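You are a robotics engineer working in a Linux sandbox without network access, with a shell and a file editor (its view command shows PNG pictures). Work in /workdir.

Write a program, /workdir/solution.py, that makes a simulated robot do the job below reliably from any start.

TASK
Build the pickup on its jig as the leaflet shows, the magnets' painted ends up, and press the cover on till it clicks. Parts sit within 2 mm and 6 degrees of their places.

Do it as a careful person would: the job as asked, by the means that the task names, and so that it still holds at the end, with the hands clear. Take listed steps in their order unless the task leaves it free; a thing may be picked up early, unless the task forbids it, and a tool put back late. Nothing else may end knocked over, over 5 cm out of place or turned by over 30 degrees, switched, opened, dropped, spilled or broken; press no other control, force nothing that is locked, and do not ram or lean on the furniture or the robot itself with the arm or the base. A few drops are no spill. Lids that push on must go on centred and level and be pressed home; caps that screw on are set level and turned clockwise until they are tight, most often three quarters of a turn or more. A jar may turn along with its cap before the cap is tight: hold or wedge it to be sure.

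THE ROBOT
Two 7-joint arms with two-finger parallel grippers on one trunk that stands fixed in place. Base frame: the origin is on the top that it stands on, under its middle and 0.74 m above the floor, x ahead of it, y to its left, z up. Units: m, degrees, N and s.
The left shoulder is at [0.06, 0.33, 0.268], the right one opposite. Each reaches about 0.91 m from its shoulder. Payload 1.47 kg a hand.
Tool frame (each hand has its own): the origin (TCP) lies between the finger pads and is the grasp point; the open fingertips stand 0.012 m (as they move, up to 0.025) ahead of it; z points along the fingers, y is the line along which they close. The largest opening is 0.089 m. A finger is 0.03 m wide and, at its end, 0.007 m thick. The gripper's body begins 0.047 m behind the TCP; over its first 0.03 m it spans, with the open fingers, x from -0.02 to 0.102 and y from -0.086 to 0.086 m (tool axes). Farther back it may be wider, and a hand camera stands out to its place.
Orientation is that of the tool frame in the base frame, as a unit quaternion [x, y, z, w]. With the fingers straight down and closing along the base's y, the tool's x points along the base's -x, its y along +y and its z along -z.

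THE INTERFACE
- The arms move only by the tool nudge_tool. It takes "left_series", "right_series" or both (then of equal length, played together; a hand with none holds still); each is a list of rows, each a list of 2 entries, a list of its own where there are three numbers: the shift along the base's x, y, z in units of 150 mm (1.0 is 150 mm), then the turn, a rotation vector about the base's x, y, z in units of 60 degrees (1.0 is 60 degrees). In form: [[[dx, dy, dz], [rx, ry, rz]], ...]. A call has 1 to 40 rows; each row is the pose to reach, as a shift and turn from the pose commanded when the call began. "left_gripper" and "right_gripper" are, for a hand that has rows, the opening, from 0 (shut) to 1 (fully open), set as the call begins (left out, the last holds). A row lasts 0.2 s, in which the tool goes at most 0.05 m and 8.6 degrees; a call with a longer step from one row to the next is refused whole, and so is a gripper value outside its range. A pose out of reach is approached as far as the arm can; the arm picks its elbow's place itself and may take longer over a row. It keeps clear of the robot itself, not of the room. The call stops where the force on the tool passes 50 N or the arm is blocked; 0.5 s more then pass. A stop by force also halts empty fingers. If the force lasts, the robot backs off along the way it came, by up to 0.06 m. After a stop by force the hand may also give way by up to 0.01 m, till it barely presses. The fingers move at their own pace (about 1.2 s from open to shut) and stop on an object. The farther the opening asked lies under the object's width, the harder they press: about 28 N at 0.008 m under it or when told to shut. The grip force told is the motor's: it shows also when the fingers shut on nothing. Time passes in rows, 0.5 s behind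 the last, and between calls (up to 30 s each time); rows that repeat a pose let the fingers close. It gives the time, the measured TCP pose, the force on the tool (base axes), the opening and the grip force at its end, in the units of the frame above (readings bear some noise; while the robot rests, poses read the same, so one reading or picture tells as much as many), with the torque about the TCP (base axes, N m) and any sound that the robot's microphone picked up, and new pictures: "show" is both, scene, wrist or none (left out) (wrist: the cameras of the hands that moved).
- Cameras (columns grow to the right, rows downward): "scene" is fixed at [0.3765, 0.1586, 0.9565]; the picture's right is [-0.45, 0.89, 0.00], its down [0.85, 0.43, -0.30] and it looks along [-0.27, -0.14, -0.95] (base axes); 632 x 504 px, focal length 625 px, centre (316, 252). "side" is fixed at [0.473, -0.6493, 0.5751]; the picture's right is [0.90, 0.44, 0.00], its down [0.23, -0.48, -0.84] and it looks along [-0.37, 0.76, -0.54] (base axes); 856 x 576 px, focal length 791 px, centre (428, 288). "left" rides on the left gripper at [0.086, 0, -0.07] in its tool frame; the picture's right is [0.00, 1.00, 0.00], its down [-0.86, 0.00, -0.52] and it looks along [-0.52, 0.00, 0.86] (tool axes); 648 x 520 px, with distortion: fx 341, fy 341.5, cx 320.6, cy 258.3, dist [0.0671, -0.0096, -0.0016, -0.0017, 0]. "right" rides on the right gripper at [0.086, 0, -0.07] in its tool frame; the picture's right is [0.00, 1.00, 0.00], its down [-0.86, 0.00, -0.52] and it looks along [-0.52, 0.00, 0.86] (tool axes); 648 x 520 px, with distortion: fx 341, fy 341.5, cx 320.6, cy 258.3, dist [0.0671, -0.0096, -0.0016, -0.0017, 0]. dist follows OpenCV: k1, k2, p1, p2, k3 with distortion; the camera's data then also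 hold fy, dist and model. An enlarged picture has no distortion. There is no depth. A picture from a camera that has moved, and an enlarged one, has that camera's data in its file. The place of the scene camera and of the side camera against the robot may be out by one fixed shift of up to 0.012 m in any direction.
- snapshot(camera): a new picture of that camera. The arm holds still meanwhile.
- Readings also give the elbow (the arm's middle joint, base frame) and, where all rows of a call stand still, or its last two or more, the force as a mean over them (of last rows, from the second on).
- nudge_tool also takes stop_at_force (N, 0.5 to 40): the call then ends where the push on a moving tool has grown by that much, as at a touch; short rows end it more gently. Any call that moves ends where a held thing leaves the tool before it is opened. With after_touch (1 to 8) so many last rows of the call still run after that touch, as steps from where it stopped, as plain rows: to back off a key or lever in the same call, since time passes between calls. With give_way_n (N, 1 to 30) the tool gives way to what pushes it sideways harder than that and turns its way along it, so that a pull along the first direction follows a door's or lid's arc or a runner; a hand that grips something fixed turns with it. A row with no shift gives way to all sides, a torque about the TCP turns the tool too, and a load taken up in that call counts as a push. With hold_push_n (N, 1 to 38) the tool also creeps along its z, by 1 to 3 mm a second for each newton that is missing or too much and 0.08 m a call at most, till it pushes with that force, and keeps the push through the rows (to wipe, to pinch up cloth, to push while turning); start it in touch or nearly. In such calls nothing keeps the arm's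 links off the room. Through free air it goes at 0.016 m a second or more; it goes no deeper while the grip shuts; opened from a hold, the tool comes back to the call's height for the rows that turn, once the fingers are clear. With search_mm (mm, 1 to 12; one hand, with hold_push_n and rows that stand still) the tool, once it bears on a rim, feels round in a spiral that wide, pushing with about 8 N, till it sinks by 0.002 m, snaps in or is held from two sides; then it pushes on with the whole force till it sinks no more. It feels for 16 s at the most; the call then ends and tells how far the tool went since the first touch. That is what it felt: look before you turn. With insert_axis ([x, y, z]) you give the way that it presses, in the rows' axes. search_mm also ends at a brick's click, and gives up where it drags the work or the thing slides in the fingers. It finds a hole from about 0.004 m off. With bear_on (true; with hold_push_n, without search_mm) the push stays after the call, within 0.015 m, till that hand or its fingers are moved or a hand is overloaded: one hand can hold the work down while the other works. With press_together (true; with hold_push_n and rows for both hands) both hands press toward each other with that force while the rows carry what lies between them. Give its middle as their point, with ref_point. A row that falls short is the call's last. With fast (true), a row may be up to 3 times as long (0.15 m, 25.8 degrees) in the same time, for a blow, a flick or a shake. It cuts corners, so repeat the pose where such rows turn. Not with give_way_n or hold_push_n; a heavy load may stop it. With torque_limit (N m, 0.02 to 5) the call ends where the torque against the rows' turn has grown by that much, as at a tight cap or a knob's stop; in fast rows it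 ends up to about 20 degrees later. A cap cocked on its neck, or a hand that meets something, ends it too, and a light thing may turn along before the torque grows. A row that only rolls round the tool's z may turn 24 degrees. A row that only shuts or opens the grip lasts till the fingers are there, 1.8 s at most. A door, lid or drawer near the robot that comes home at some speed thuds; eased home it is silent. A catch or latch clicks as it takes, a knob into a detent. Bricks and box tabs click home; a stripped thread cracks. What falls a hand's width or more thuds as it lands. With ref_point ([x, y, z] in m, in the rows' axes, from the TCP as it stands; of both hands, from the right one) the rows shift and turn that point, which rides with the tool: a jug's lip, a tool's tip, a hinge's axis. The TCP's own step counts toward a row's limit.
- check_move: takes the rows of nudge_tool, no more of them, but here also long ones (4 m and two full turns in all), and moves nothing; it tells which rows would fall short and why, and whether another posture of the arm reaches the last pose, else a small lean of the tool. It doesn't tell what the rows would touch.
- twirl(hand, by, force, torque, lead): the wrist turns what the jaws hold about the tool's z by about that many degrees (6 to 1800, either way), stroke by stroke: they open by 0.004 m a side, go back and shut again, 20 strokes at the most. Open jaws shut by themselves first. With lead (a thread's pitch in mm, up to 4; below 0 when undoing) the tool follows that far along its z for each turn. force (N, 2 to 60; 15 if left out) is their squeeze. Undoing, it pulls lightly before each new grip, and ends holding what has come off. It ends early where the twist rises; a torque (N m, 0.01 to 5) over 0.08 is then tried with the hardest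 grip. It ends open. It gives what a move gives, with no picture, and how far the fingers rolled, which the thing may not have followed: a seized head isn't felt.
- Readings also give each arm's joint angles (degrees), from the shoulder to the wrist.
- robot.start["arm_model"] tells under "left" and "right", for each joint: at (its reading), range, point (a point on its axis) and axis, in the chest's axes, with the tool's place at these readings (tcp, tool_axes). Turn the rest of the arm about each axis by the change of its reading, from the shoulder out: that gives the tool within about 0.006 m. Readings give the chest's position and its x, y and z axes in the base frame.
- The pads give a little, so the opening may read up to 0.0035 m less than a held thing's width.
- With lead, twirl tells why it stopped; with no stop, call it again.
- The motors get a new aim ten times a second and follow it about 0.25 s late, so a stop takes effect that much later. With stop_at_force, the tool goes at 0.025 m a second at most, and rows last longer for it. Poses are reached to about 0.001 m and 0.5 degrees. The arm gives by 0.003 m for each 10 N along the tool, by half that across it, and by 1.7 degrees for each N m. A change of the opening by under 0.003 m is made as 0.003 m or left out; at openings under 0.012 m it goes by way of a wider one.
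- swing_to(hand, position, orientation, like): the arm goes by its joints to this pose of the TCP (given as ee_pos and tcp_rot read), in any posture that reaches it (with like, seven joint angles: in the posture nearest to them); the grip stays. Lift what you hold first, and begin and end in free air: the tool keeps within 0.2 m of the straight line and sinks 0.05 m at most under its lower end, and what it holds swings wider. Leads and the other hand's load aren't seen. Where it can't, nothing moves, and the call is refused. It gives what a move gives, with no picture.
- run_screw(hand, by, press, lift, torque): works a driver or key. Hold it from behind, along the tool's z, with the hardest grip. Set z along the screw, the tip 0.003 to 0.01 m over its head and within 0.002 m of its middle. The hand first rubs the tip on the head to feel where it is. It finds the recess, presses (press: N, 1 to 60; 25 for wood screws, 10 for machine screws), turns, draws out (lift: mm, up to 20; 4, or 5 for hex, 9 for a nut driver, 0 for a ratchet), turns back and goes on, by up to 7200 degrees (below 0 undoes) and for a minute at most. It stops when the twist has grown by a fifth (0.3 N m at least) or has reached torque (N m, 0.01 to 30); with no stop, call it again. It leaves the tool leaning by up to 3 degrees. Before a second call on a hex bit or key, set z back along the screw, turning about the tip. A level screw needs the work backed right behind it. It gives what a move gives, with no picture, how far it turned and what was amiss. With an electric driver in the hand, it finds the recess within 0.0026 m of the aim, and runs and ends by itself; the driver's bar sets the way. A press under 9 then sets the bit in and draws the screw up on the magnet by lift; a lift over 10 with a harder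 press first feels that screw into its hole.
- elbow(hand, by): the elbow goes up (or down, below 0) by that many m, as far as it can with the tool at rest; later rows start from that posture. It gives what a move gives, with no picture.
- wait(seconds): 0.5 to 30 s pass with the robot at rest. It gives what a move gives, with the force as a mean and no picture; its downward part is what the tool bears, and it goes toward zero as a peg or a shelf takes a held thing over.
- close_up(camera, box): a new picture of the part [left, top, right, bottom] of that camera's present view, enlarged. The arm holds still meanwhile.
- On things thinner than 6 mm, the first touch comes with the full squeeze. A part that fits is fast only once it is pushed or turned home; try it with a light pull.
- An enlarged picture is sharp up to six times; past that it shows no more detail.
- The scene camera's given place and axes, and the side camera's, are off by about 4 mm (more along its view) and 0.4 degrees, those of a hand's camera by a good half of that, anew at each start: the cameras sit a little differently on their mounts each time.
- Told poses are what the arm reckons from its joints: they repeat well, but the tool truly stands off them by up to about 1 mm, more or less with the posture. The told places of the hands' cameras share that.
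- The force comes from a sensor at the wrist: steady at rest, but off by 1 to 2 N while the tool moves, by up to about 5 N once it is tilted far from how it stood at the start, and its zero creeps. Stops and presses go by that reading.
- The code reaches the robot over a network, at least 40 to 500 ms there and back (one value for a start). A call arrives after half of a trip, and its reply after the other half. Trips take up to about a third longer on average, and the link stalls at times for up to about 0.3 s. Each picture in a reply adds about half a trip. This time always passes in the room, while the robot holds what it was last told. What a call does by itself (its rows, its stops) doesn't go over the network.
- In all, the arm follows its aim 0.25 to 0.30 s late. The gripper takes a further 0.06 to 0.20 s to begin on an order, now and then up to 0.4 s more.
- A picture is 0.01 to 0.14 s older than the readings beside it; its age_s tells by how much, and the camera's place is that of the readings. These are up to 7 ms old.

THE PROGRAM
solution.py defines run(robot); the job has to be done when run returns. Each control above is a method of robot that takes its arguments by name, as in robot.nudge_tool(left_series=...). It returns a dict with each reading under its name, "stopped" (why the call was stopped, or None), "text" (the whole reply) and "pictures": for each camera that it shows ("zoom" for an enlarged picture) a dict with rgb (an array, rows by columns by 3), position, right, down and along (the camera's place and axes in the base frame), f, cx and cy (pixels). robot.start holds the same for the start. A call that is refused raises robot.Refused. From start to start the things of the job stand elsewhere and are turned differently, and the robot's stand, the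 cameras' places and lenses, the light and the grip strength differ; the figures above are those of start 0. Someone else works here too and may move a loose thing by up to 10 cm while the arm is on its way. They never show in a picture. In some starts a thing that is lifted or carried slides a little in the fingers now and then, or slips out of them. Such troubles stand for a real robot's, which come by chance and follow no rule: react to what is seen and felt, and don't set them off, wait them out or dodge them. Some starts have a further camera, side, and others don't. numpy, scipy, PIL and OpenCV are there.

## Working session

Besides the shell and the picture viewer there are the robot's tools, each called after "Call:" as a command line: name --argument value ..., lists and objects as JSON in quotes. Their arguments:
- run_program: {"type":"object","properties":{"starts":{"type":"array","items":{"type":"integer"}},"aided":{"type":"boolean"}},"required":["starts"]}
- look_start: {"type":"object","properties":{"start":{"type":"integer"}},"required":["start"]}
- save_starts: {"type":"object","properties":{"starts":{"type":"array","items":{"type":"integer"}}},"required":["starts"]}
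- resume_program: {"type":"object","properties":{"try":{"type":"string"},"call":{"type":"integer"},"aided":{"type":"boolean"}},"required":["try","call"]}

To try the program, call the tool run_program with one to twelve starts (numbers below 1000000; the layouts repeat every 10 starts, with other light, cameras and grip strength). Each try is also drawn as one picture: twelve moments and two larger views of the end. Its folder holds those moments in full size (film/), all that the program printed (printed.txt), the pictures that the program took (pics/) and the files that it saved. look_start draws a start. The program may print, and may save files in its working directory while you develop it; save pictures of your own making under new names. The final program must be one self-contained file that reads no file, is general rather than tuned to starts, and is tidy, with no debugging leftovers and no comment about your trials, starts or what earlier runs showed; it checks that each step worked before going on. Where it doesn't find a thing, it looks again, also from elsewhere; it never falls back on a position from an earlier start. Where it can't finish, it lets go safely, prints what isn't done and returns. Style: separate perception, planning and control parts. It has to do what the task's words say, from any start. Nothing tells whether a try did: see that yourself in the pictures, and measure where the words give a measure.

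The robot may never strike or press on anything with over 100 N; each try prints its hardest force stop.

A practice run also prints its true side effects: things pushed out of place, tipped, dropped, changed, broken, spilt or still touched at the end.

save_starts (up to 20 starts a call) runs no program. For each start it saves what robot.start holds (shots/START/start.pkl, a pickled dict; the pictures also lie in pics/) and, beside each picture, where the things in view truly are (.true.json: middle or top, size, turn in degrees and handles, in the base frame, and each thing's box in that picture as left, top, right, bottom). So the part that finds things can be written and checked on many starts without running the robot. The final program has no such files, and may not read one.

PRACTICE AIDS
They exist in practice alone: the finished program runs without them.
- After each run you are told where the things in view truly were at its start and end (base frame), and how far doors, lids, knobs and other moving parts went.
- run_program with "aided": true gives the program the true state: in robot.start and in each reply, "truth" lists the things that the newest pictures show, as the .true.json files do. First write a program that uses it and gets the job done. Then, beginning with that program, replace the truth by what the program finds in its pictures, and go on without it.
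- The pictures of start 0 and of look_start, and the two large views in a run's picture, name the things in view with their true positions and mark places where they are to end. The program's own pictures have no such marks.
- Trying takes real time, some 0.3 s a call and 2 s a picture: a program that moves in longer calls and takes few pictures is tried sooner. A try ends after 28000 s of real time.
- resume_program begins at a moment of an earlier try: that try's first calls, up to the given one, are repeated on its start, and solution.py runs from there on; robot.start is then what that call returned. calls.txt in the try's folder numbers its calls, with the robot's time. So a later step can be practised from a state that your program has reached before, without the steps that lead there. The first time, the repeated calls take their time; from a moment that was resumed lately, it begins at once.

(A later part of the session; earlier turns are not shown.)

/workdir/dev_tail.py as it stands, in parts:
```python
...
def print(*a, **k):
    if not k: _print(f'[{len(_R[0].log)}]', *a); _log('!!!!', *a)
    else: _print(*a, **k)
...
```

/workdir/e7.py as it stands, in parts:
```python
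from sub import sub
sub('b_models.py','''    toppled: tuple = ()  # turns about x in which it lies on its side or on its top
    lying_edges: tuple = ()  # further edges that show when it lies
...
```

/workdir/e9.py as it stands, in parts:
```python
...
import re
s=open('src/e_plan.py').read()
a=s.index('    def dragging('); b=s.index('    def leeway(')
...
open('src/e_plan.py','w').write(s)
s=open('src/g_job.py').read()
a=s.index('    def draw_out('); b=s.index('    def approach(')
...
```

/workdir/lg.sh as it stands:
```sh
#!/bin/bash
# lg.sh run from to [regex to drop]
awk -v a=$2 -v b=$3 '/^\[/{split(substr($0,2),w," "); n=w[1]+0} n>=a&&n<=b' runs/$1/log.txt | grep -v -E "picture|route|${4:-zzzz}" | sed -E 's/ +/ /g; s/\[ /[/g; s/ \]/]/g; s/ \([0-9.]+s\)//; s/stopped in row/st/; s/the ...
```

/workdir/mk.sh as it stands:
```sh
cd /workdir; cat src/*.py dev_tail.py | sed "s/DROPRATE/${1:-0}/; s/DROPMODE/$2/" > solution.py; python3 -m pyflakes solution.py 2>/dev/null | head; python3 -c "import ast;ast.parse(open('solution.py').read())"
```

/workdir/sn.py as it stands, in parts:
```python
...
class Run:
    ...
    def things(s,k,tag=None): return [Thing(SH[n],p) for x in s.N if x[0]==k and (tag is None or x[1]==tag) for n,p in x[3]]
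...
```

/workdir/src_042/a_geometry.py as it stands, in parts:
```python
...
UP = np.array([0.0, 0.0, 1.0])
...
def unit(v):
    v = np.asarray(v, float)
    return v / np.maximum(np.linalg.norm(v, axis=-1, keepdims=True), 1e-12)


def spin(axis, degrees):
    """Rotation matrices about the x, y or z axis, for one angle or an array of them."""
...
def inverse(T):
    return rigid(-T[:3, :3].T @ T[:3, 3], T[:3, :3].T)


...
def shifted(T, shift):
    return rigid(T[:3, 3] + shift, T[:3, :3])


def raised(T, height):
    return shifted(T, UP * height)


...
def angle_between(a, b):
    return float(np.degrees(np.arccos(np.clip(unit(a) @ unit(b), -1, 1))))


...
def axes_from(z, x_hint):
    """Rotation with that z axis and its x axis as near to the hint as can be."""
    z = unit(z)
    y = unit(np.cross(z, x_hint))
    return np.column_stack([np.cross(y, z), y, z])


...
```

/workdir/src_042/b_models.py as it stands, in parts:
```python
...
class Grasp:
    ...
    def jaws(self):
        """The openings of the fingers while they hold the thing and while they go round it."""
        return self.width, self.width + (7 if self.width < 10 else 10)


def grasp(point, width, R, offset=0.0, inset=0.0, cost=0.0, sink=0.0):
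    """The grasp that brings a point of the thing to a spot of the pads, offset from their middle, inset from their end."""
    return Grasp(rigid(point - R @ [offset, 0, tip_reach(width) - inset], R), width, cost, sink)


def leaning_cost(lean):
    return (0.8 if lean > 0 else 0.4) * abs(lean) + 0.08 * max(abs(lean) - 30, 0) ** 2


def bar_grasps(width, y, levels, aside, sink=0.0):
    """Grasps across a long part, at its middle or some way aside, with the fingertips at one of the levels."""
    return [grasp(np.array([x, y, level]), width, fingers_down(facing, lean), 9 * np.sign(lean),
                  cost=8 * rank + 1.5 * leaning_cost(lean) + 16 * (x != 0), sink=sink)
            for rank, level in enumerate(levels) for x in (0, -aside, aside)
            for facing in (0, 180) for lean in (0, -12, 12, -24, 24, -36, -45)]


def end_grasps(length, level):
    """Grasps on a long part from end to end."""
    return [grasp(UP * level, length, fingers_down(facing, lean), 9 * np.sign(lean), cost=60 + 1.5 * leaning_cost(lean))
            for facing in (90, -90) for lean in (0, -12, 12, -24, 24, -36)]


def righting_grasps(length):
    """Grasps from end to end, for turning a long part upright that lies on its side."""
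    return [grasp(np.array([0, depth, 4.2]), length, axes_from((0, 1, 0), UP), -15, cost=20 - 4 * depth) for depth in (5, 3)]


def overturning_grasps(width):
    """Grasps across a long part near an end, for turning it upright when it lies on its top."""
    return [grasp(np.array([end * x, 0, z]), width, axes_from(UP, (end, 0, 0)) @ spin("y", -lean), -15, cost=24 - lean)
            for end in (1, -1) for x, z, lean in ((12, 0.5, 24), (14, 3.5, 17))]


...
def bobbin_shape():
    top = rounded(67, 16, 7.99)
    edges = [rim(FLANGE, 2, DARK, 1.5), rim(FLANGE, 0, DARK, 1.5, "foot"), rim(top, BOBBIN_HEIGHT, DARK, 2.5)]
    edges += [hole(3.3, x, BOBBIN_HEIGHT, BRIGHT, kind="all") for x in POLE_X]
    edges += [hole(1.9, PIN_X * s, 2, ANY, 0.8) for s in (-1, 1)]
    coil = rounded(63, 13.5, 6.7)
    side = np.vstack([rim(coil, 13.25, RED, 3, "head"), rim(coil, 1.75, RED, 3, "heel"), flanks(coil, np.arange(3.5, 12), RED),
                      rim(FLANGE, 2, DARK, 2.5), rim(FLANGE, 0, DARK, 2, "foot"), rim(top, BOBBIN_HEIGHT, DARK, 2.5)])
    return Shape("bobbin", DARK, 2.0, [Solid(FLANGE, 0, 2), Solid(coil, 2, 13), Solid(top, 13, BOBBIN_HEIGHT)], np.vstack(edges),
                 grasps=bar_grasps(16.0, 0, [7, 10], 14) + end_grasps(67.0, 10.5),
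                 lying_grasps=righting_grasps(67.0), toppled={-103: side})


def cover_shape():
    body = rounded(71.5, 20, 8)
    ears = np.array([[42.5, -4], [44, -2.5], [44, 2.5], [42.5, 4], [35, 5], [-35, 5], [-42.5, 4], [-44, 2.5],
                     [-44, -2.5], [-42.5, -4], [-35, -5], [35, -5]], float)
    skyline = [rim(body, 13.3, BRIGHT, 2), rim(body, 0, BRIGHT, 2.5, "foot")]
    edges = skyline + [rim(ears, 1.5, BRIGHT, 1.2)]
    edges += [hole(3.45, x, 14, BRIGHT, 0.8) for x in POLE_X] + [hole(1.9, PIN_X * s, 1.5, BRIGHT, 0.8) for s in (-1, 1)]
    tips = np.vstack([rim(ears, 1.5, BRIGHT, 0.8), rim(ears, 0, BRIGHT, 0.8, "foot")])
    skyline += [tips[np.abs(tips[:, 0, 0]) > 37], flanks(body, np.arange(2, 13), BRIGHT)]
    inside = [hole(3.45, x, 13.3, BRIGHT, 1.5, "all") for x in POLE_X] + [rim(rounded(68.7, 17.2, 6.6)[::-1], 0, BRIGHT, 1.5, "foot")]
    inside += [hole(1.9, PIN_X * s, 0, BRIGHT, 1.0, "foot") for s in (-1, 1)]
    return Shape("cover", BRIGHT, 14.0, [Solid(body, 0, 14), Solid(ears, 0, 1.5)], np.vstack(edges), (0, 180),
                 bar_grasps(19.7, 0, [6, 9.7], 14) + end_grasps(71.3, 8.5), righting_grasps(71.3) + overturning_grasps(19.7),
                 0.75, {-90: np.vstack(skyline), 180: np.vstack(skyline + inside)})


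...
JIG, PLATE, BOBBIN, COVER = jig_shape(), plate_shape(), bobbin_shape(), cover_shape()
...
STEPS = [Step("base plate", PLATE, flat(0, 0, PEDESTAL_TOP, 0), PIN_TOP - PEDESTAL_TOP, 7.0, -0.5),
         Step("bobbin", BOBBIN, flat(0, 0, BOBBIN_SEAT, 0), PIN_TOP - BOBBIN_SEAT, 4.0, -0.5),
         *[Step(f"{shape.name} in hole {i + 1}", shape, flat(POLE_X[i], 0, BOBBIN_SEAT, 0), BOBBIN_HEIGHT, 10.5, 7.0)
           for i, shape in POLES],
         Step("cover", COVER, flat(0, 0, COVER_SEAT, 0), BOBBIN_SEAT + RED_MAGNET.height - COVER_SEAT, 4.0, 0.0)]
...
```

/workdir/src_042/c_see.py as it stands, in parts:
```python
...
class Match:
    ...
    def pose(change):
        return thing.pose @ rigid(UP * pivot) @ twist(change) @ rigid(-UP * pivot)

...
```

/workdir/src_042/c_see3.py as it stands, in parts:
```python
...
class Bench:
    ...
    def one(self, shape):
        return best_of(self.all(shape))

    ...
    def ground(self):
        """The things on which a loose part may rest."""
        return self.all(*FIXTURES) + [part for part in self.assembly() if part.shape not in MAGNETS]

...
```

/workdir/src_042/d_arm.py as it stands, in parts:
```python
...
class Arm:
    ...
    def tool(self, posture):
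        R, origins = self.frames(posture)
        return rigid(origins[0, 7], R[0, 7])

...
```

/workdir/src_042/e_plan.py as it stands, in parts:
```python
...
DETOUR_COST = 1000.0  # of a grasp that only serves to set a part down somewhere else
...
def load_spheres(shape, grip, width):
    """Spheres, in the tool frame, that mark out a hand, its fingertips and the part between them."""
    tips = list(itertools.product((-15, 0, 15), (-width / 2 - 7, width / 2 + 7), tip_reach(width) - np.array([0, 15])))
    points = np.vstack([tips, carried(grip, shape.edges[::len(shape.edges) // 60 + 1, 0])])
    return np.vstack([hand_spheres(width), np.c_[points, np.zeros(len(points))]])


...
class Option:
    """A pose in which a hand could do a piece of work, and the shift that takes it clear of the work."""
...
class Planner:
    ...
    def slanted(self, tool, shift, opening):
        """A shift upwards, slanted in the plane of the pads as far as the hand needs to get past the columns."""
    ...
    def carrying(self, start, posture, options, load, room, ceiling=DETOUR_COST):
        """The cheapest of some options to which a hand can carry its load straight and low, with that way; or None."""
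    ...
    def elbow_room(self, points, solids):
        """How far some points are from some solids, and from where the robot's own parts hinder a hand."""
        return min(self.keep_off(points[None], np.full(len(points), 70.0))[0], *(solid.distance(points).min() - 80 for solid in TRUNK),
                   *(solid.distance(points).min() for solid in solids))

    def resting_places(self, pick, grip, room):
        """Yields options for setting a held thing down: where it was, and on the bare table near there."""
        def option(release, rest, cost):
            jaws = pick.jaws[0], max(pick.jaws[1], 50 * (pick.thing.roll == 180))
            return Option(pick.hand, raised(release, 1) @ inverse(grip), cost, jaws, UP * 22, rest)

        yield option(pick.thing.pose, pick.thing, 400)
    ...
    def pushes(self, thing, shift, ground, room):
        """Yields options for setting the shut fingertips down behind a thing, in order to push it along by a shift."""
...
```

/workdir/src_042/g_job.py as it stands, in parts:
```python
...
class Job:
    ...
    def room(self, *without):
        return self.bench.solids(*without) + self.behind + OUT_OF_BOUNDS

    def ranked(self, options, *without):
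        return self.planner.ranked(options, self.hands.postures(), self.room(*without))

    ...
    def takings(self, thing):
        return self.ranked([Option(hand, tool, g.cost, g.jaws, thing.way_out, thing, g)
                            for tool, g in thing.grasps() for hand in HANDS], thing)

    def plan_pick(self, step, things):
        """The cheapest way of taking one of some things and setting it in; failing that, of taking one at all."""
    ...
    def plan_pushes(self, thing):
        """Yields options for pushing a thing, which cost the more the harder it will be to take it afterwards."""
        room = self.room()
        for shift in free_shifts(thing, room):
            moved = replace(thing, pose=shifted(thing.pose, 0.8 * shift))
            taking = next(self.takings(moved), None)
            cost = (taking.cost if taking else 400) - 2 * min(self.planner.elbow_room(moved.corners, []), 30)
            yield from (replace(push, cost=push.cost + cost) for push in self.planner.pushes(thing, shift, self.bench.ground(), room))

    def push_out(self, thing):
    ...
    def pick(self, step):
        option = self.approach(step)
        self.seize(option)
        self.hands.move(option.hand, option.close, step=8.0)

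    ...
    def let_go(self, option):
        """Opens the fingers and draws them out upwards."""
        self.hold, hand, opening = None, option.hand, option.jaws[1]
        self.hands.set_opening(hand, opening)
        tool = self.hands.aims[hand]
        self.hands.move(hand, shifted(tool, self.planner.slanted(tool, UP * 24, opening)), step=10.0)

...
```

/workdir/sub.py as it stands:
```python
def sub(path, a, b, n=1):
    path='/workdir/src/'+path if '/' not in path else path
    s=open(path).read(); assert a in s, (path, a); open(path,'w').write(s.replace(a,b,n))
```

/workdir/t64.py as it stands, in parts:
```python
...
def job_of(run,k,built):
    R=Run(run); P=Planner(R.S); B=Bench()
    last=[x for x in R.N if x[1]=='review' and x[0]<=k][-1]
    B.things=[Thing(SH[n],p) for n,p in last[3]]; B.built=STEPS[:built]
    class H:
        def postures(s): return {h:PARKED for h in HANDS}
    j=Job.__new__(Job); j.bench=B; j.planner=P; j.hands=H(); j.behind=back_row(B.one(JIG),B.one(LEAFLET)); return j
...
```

```bash
cd /workdir && sh mk.sh 0 shortbuilt1; grep -E "DROP|!!!!" runs/035_start2/log.txt | cut -c1-120 | head; sed -n 105,120p runs/035_start2/calls.txt | cut -c1-110; cat src/a_geometry.py | head -142
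```

```text
[ 41   100] !!!! base plate: it had to be set down for another grasp
[ 77   152]    DROP
[ 78   159] !!!! bobbin: the held thing left the tool
[105   230]    DROP
[106   235] !!!! bobbin: the held thing left the tool
[158   365] !!!! bobbin: the fingers closed to 5.1 mm
[161   369] !!!! bobbin: there is no way of taking it
[218   476] !!!! bobbin: it could not be made out well enough to take it
[263   537] !!!! bobbin: it could not be made out well enough to take it
[308   602] !!!! bobbin: it could not be made out well enough to take it
105 228.1 s nudge_tool
106 229.5 s nudge_tool
107 229.9 s check_move
108 232.1 s nudge_tool
109 233.5 s nudge_tool
110 235.2 s nudge_tool
111 236.3 s nudge_tool
112 238.0 s swing_to
113 239.7 s swing_to
114 239.9 s close_up
115 241.9 s swing_to
116 243.8 s swing_to
117 245.8 s swing_to
118 247.6 s swing_to
119 247.8 s close_up
120 249.8 s swing_to
"""Builds a single-coil pickup on its jig: base plate, bobbin, six pole magnets, cover.

Lengths are in millimetres and angles in degrees; poses are 4 x 4 matrices in the base frame.
The parts of this file: geometry, models of the things, perception, planning, control, the job.
"""
import contextlib
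import heapq
import itertools
from dataclasses import dataclass, field, replace
from functools import cache

import cv2
import numpy as np
from scipy.spatial.transform import Rotation

HANDS = ("left", "right")
UP = np.array([0.0, 0.0, 1.0])


class Trouble(Exception):
    """A step did not work out; the job may look again and try once more."""


class Impasse(Exception):
    """The job cannot go on."""


class Refusal(Trouble):
    """The robot would not make a move, or no way was found for it."""


# ======================================================================================
# Geometry
# ======================================================================================

def unit(v):
    v = np.asarray(v, float)
    return v / np.maximum(np.linalg.norm(v, axis=-1, keepdims=True), 1e-12)


def spin(axis, degrees):
    """Rotation matrices about the x, y or z axis, for one angle or an array of them."""
    a = np.radians(degrees)
    k = "xyz".index(axis)
    i, j = (k + 1) % 3, (k + 2) % 3
    R = np.zeros(np.shape(a) + (3, 3))
    R[..., k, k] = 1.0
    R[..., i, i] = R[..., j, j] = np.cos(a)
    R[..., j, i] = np.sin(a)
    R[..., i, j] = -np.sin(a)
    return R


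def rigid(position=(0, 0, 0), R=None):
    T = np.eye(4)
    T[:3, 3] = position
    if R is not None:
        T[:3, :3] = R
    return T


def flat(x, y, z, yaw):
    return rigid((x, y, z), spin("z", yaw))


def inverse(T):
    return rigid(-T[:3, :3].T @ T[:3, 3], T[:3, :3].T)


def carried(T, points):
    return np.asarray(points, float) @ T[:3, :3].T + T[:3, 3]


def shifted(T, shift):
    return rigid(T[:3, 3] + shift, T[:3, :3])


def raised(T, height):
    return shifted(T, UP * height)


def twist(v):
    """The pose for six numbers: a shift and a rotation vector."""
    return rigid(v[:3], Rotation.from_rotvec(v[3:], degrees=True).as_matrix())


def untwist(T):
    return np.r_[T[:3, 3], Rotation.from_matrix(T[:3, :3]).as_rotvec(degrees=True)]


def gap(A, B):
    """Shift and rotation vector, in base axes, that take pose A to pose B."""
    return np.r_[B[:3, 3] - A[:3, 3], untwist(rigid(R=B[:3, :3] @ A[:3, :3].T))[3:]]


def angle_between(a, b):
    return float(np.degrees(np.arccos(np.clip(unit(a) @ unit(b), -1, 1))))


def heading(v):
    return float(np.degrees(np.arctan2(v[1], v[0])))


def level_direction(degrees):
    return spin("z", degrees)[:, 0]


def wrapped(degrees):
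    return (degrees + 180.0) % 360.0 - 180.0


def axes_from(z, x_hint):
    """Rotation with that z axis and its x axis as near to the hint as can be."""
    z = unit(z)
    y = unit(np.cross(z, x_hint))
    return np.column_stack([np.cross(y, z), y, z])


def fingers_down(yaw, lean=0.0):
    """Tool rotation with the camera towards yaw; a positive lean takes the wrist that way too."""
    return axes_from(-UP, level_direction(yaw)) @ spin("y", -lean)


def rectangle(length, width, x=0.0, y=0.0):
    return np.array([[-1, -1], [1, -1], [1, 1], [-1, 1]]) * [length / 2, width / 2] + [x, y]


def circle(radius, x=0.0, y=0.0, corners=16):
    return radius * spin("z", np.arange(corners) * 360 / corners)[:, :2, 0] + [x, y]


def rounded(length, width, radius):
    """Outline of a rectangle with round corners."""
    arcs = [centre + radius * spin("z", start + np.linspace(4, 86, 5))[:, :2, 0]
            for centre, start in zip(rectangle(length - 2 * radius, width - 2 * radius), (180, 270, 0, 90))]
    return np.vstack(arcs)


def wall_normals(outline):
    sides = np.roll(outline, -1, 0) - outline
    return unit(sides[:, ::-1] * [1, -1])
```

Call:
resume_program --try "035_start2" --call 111 --aided true

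```text
start 2: the program ran to its end; ended at 1062 s after 265 calls; force stops 0; side effects: none; picture: runs/043_start2/film.png
truly, at the start (base frame, m): copper base plate middle [0.124, 0.197, 0.018], turned -90.0 degrees; wound bobbin middle [0.213, 0.226, 0.017], turned 74.0 degrees; blue-tipped pole magnet middle [0.109, -0.151, 0.01], turned 13.0 degrees; blue-tipped pole magnet middle [0.212, -0.156, 0.01], turned -39.0 degrees; red-tipped pole magnet middle [0.136, -0.121, 0.011], turned -144.0 degrees; red-tipped pole magnet middle [0.206, -0.209, 0.011], turned -61.0 degrees; blue-tipped pole magnet middle [0.177, -0.168, 0.02], turned 90.0 degrees; blue-tipped pole magnet middle [0.14, -0.169, 0.01], turned 1.0 degrees; pickup cover middle [0.299, 0.155, 0.013], turned -163.0 degrees; pickup leaflet middle [0.501, -0.013, 0.133], turned -95.0 degrees; magnet rack middle [0.177, -0.18, 0.009], turned -90.0 degrees; pickup parts board middle [0.187, 0.197, 0.009], turned -90.0 degrees; yellow patch lead middle [0.403, -0.516, 0.003]; blue patch lead middle [0.321, -0.516, 0.003]; pickup jig middle [0.167, 0.03, 0.019], turned -90.0 degrees; red patch lead middle [0.239, -0.517, 0.003]
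truly, at the end (base frame, m): copper base plate middle [0.163, 0.03, 0.028], turned -90.0 degrees; wound bobbin middle [0.165, 0.119, 0.013], turned -20.0 degrees; blue-tipped pole magnet middle [0.109, -0.151, 0.01], turned 13.0 degrees; blue-tipped pole magnet middle [0.212, -0.156, 0.01], turned -39.0 degrees; red-tipped pole magnet middle [0.136, -0.121, 0.011], turned -144.0 degrees; red-tipped pole magnet middle [0.206, -0.209, 0.011], turned -61.0 degrees; blue-tipped pole magnet middle [0.177, -0.168, 0.02], turned 90.0 degrees; blue-tipped pole magnet middle [0.14, -0.169, 0.01], turned 1.0 degrees; pickup cover middle [0.299, 0.155, 0.013], turned -163.0 degrees
[43] bobbin: there was no way of taking it where it lay
[67] bobbin: there was no way of taking it where it lay
[91] bobbin: there was no way of taking it where it lay
[115] bobbin: there was no way of taking it where it lay
[139] bobbin: there was no way of taking it where it lay
[171] bobbin: there was no way of taking it where it lay
[195] bobbin: there was no way of taking it where it lay
[219] bobbin: there was no way of taking it where it lay
[242] bobbin: there was no way of taking it where it lay
[260] Stopped: dev cap. Not done: bobbin, cover.
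[262] real 1399 cpu 350 sim 1061.5
```

```bash
cd /workdir && ./lg.sh 043_start2 16 140 "swing|true_mount|<jig|<rack|<cover|<red|<blue|review|make_room|look_closer|explore|<board" | cut -c1-170 | head -60; ls runs/043_start2/pics | grep png | head -30 | tr '\n' ' '
```

```text
[19 268] look_behind_jig [<leafle [509.6 48.2 5.6] y-95 t0.1 s0.85/0.76>]
 <base p [169. 35.8 38.1] y-90 t2.1 s0.97/0.52 err[2. 5.8 10.8] tt0>
 <bobbin [189.7 118.9 11.2] y-7 t103.0 s0.64/1.00 err[2.7 1. 0.4] tt103>
 <base p [167.7 31.1 35.7] y-90 t5.4 s1.00/1.00 err[0.7 1.2 8.4] tt0>
 <bobbin [187.9 119.7 11.2] y-7 t103.0 s0.63/1.00 err[0.8 1.8 0.4] tt103>
 <bobbin [187.1 116. 11.2] y-7 t103.0 s0.63/1.00 err[0.1 -1.9 0.4] tt103>
 <bobbin [186.4 116.2 12.2] y-6 t98.2 s0.69/1.00 err[-0.7 -1.8 2.1] tt103>
[31 313] plan_pick None
 <bobbin [187.1 117.1 11.2] y-7 t103.0 s0.70/1.00 err[0. -0.7 0.4] tt103>
[33 341] plan_pick None
[33 341] plan_pick None
[38 355] nudge r [251.9 116.6 47.6] w 0.0 F [0.1 -0.3 0.] [69 20 -2 125 2 36 72] 
[39 356] nudge r [251.6 116.4 45.7] w 0.0 F [0.5 -0.6 -0.6] [69 20 -2 125 2 36 72] 
[40 357] nudge r [251.7 116.6 43.2] w 0.0 F [0.3 -0.5 -0.7] [69 20 -2 125 2 35 72] 
[40 357] poise <opt right c387 [251.5 116.8 25.8] lean0 yaw-7 g0 [71 11 -4 122 1 47 73]> [-33.8 4. 0.]
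[41 360] nudge r [251.2 116.7 24.7] w 0.0 F [0.4 -0.7 0.2] [69 22 -2 125 1 32 73] stop_at_force=3 st 12 (right hand): touch
[42 368] nudge r [219.2 121.2 24.5] w 0.0 F [4. -1.6 5.1] [72 21 -1 127 1 32 77] 
[43 370] nudge r [221.6 120.5 53.] w 0.0 F [0.3 -0.1 -0.6] [72 18 -1 127 0 36 77] 
[43 370] push_out None
[43 370] !!!! bobbin: there was no way of taking it where it lay
[44 371] nudge r [221.1 120.3 118.8] w 0.0 F [0.8 -0.4 -0.1] [71 10 -1 124 0 46 77] 
 <bobbin [155.1 120.2 24.2] y-7 t103.9 s0.71/1.00 err[0. 1.4 13.3] tt103>
 <bobbin [155.1 120.2 24.2] y-7 t103.9 s0.71/1.00 err[0. 1.4 13.3] tt103>
[54 384] plan_pick <opt right c1025 [157.6 142.6 35.4] lean14 yaw83 g8 [86 20 -7 108 1 66 -5]>
 <bobbin [156.6 118.2 11.2] y-7 t103.0 s0.72/1.00 err[1.6 -0.6 0.4] tt103>
[56 415] plan_pick None
[56 415] plan_pick None
[62 428] nudge r [230.9 117. 51.4] w 0.0 F [0. -0.5 -0.3] [54 26 5 114 30 57 -136] 
[63 429] nudge r [230.6 116.7 50.3] w 0.0 F [0.2 -0.5 0.] [54 26 5 114 30 57 -136] 
[64 430] nudge r [231.3 117.6 48.3] w 0.0 F [0.7 0.5 -0.3] [54 27 5 114 30 56 -135] 
[64 430] poise <opt right c395 [231.1 116.8 30.] lean30 yaw173 g0 [57 19 1 113 29 66 -132]> [-33.8 4. 0.]
[65 433] nudge r [231.2 116.2 28.4] w 0.0 F [0.2 -0.8 0.3] [54 29 5 114 31 54 -137] stop_at_force=3 st 12 (right hand): touch
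[66 441] nudge r [197.1 120.3 28.4] w 0.0 F [2.2 -0.6 2.8] [55 27 7 118 32 51 -135] 
[67 442] nudge r [200.4 120. 57.1] w 0.0 F [0.6 -0.5 -0.6] [55 24 8 118 31 55 -133] 
[67 442] push_out None
[67 442] !!!! bobbin: there was no way of taking it where it lay
[68 444] nudge r [200.4 120. 118.1] w 0.0 F [0.3 -0.5 -1.1] [54 17 8 116 29 62 -129] 
 <bobbin [136.2 114.9 11.2] y-10 t103.0 s0.68/1.00 err[-1.4 -2. 0.4] tt103>
 <bobbin [136.5 115.6 13.9] y-10 t98.3 s0.72/1.00 err[-1.3 -1.5 3.8] tt103>
[78 459] plan_pick None
 <bobbin [137.6 117.1 11.2] y-10 t103.0 s0.72/1.00 err[0. 0.2 0.4] tt103>
[80 490] plan_pick None
[80 490] plan_pick None
[86 505] nudge r [76.4 124.3 48.] w 0.0 F [0.3 -0.4 -0.6] [91 15 -3 132 1 34 6] 
[87 506] nudge r [75.4 125. 46.2] w 0.0 F [0.6 -0.3 -0.1] [91 15 -3 132 1 33 6] 
[88 506] nudge r [76.3 124.4 43.8] w 0.0 F [0.2 -0.5 -0.5] [91 15 -3 132 1 33 6] 
[88 506] poise <opt right c379 [76. 124.6 25.8] lean0 yaw81 g0 [92 6 -4 129 1 45 7]> [33.5 -5.5 0.]
[89 510] nudge r [76.3 124.7 24.5] w 0.0 F [-0.1 -0.5 0.] [91 18 -3 132 2 30 6] stop_at_force=3 st 12 (right hand): touch
[90 517] nudge r [109.3 119.2 24.4] w 0.0 F [-2.4 -1. 3.8] [87 18 -3 133 2 29 1] 
[91 519] nudge r [105.7 120.1 52.6] w 0.0 F [0.2 -0.5 -0.5] [87 14 -3 132 1 34 3] 
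[91 519] push_out None
[91 519] !!!! bobbin: there was no way of taking it where it lay
[92 520] nudge r [106.3 119.4 119.8] w 0.0 F [0.5 -0.6 -0.1] [86 5 -2 130 0 45 3] 
 <bobbin [168.3 114.8 21.2] y-10 t103.6 s0.77/1.00 err[2.2 0.9 10.2] tt103>
 <bobbin [168.3 114.8 21.2] y-10 t103.6 s0.77/1.00 err[2.2 0.9 10.2] tt103>
[102 536] plan_pick None
 <bobbin [167.3 113.6 11.2] y-4 t103.0 s0.71/1.00 err[-0.1 -0.3 0.4] tt103>
[104 568] plan_pick None
[104 568] plan_pick None
[110 583] nudge r [231.6 115.9 48.3] w 0.0 F [0.4 -0.9 -0.6] [69 18 0 127 0 35 -107] 
138_left.png 139_right.png 146_zoom.png 147_zoom.png 149_zoom.png 156_zoom.png 157_zoom.png 160_zoom.png 166_zoom.png 171_zoom.png 174_zoom.png 177_zoom.png 192_zoom.png 198_zoom.png 200_zoom.png 203_zoom.png 219_zoom.png 224_zoom.png 226_zoom.png 229_zoom.png 245_zoom.png 250_zoom.png 252_zoom.png 255_zoom.png 271_zoom.png 276_zoom.png 278_zoom.png 281_zoom.png 303_zoom.png 308_zoom.png 
```

View /workdir/runs/043_start2/pics/177_zoom.png

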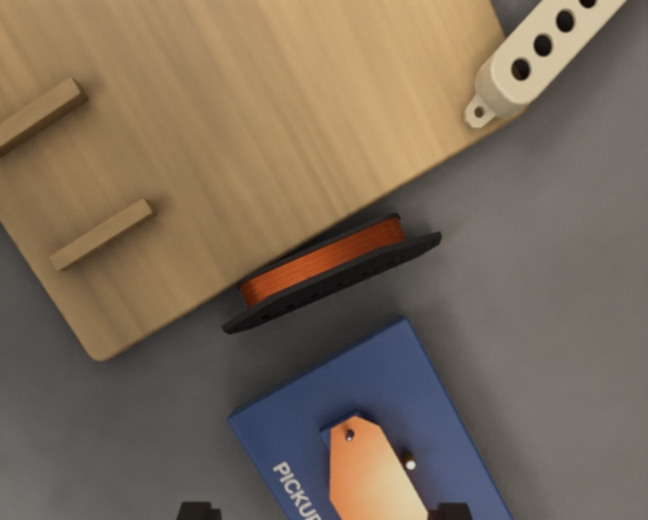

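```bash
cd /workdir && cat > e10.py <<'EOF'
from sub import sub
sub('b_models.py','def overturning_grasps(','''def shifting_grasps(thickness, y):
    """Grasps from above on a long part that lies on its side, which only serve to move it."""
    return [grasp(np.array([0, y, thickness / 2]), thickness, axes_from((0, 1, 0), (facing, 0, 0)) @ spin("y", -lean),
                  11 * np.sign(lean), cost=120 + leaning_cost(lean)) for facing in (1, -1) for lean in (0, -15, 15, -30)]


def overturning_grasps(''')
sub('b_models.py','lying_grasps=righting_grasps(67.0),','lying_grasps=righting_grasps(67.0) + shifting_grasps(2.0, -11),')
sub('b_models.py','''                 bar_grasps(19.7, 0, [6, 9.7], 14) + end_grasps(71.3, 8.5), righting_grasps(71.3) + overturning_grasps(19.7),
''','''                 bar_grasps(19.7, 0, [6, 9.7], 14) + end_grasps(71.3, 8.5),
                 righting_grasps(71.3) + overturning_grasps(19.7) + shifting_grasps(14.0, -3),
''')
sub('g_job.py','''            moved = replace(thing, pose=shifted(thing.pose, 0.8 * shift))
            taking = next(self.takings(moved), None)
            cost = (taking.cost if taking else 400) - 2 * min(self.planner.elbow_room(moved.corners, []), 30)
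            yield from (replace(push, cost=push.cost + cost) for push in self.planner.pushes(thing, shift, self.bench.ground(), room))
''','''            pushes = list(self.planner.pushes(thing, shift, self.bench.ground(), room))
            costs = (taking.cost + 150 * strokes for strokes in (1, 2, 3) if pushes
                     for taking in self.takings(replace(thing, pose=shifted(thing.pose, 0.8 * strokes * shift))))
            cost = next(costs, DETOUR_COST)
            yield from (replace(push, cost=push.cost + cost) for push in pushes)
''')
EOF
python3 e10.py; cat > t69.py <<'EOF'
exec(open('t64.py').read().split("\nif __name__")[0])
np.set_printoptions(precision=1,suppress=True)
def show(o): return o and (o.hand,round(o.cost),o.tool[:3,3],o.grasp and o.grasp.width,round(angle_between(o.tool[:3,2],-UP)))
for k in (33,56,80):
  j=job_of('043_start2',k,1); B=j.bench; t=B.one(BOBBIN); t0=time.time(); o=j.plan_pick(STEPS[1],[t]); print(k,t.pose[:3,3],show(o),time.time()-t0)
  B.things.remove(t)
  if k==33:
    opts=list(j.plan_pushes(t)); print([(round(x.cost),x.stroke) for x in itertools.islice(j.ranked(opts),2)],time.time()-t0)
  for rep in range(3):
    if not o or o.cost<1000: break
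    grip=inverse(o.grasp.tool); opts=list(j.planner.resting_places(o,grip,j.room()))
    low=j.planner.carrying(o.close,o.posture,opts,load_spheres(t.shape,grip,o.grasp.width),j.room()) or next(j.ranked(opts),None); print('  rest',show(low),low.thing.middle,low.thing.tilt,time.time()-t0)
    B.things.append(low.thing); o=j.plan_pick(STEPS[1],[low.thing]); print('  ',show(o)); B.things.remove(low.thing)
EOF
python3 t69.py
```

```text
33 [187.1 117.1  11.2] ('right', 1137, array([188.1, 126. ,  45.5]), 2.0, 13) 1.204016923904419
[(333, array([-33.8,   4. ,   0. ])), (334, array([-33.8,   4. ,   0. ]))] 2.1853435039520264
  rest ('right', 95, array([282.7,  57.9,  30.4]), None, 52) [265.9  79.4   7.5] 0.0 3.2428770065307617
   ('right', 56, array([265.9,  79.4,  32. ]), 16.0, 0)
56 [156.6 118.2  11.2] ('right', 1137, array([157.7, 127.1,  45.5]), 2.0, 13) 0.6640915870666504
  rest ('right', 377, array([183.6, 112.1,  46.5]), None, 13) [183.5 110.5   9.5] 103.00402125310245 1.4496896266937256
   ('right', 1137, array([183.6, 112.1,  45.5]), 2.0, 13)
  rest ('right', 115, array([278.3,  44. ,  30.4]), None, 52) [261.4  65.5   7.5] 0.0 3.1417019367218018
   ('right', 54, array([261.4,  65.5,  32. ]), 16.0, 0)
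80 [137.6 117.1  11.2] ('right', 1136, array([139.1, 125.9,  45.5]), 2.0, 13) 0.606342077255249
  rest ('right', 177, array([ 87.8, 164.7,  30.4]), None, 52) [ 60.9 169.3   7.5] 0.0 1.2544569969177246
   ('right', 71, array([ 63.3, 183.1,  32. ]), 16.0, 0)
```

```bash
cd /workdir && cat > e11.py <<'EOF'
from sub import sub
sub('e_plan.py','''            jaws = pick.jaws[0], max(pick.jaws[1], 50 * (pick.thing.roll == 180))
            return Option(pick.hand, raised(release, 1) @ inverse(grip), cost, jaws, UP * 22, rest)
''','''            tool, jaws = raised(release, 1) @ inverse(grip), (pick.jaws[0], max(pick.jaws[1], 50 * (pick.thing.roll == 180)))
            return Option(pick.hand, tool, cost, jaws, 22 * (-tool[:3, 2] if pick.thing.roll else UP), rest)
''')
sub('g_job.py','''        """Opens the fingers and draws them out upwards."""''','''        """Opens the fingers and draws them out."""''')
sub('g_job.py','self.planner.slanted(tool, UP * 24, opening)','self.planner.slanted(tool, 24 * unit(option.way_out), opening)')
EOF
python3 e11.py; sh mk.sh 0 shortbuilt1
```

```text
(no output)
```

Call:
resume_program --try "035_start2" --call 111 --aided true

```text
start 2: the program ran to its end; ended at 436 s after 83 calls; force stops 0; side effects: none; picture: runs/044_start2/film.png
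truly, at the start (base frame, m): copper base plate middle [0.124, 0.197, 0.018], turned -90.0 degrees; wound bobbin middle [0.213, 0.226, 0.017], turned 74.0 degrees; blue-tipped pole magnet middle [0.109, -0.151, 0.01], turned 13.0 degrees; blue-tipped pole magnet middle [0.212, -0.156, 0.01], turned -39.0 degrees; red-tipped pole magnet middle [0.136, -0.121, 0.011], turned -144.0 degrees; red-tipped pole magnet middle [0.206, -0.209, 0.011], turned -61.0 degrees; blue-tipped pole magnet middle [0.177, -0.168, 0.02], turned 90.0 degrees; blue-tipped pole magnet middle [0.14, -0.169, 0.01], turned 1.0 degrees; pickup cover middle [0.299, 0.155, 0.013], turned -163.0 degrees; pickup leaflet middle [0.501, -0.013, 0.133], turned -95.0 degrees; magnet rack middle [0.177, -0.18, 0.009], turned -90.0 degrees; pickup parts board middle [0.187, 0.197, 0.009], turned -90.0 degrees; yellow patch lead middle [0.403, -0.516, 0.003]; blue patch lead middle [0.321, -0.516, 0.003]; pickup jig middle [0.167, 0.03, 0.019], turned -90.0 degrees; red patch lead middle [0.239, -0.517, 0.003]
truly, at the end (base frame, m): copper base plate middle [0.163, 0.03, 0.028], turned -90.0 degrees; wound bobbin middle [0.163, 0.03, 0.037], turned -90.0 degrees; blue-tipped pole magnet middle [0.109, -0.151, 0.01], turned 13.0 degrees; blue-tipped pole magnet middle [0.212, -0.156, 0.01], turned -39.0 degrees; red-tipped pole magnet middle [0.136, -0.121, 0.011], turned -144.0 degrees; red-tipped pole magnet middle [0.206, -0.209, 0.011], turned -61.0 degrees; blue-tipped pole magnet middle [0.14, -0.169, 0.01], turned 1.0 degrees; pickup cover middle [0.299, 0.155, 0.013], turned -163.0 degrees
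[54] bobbin: it had to be set down for another grasp
[80] real 343 cpu 88 sim 435.6
```

```bash
cd /workdir && sh mk.sh 0.45 short
```

```text
(no output)
```

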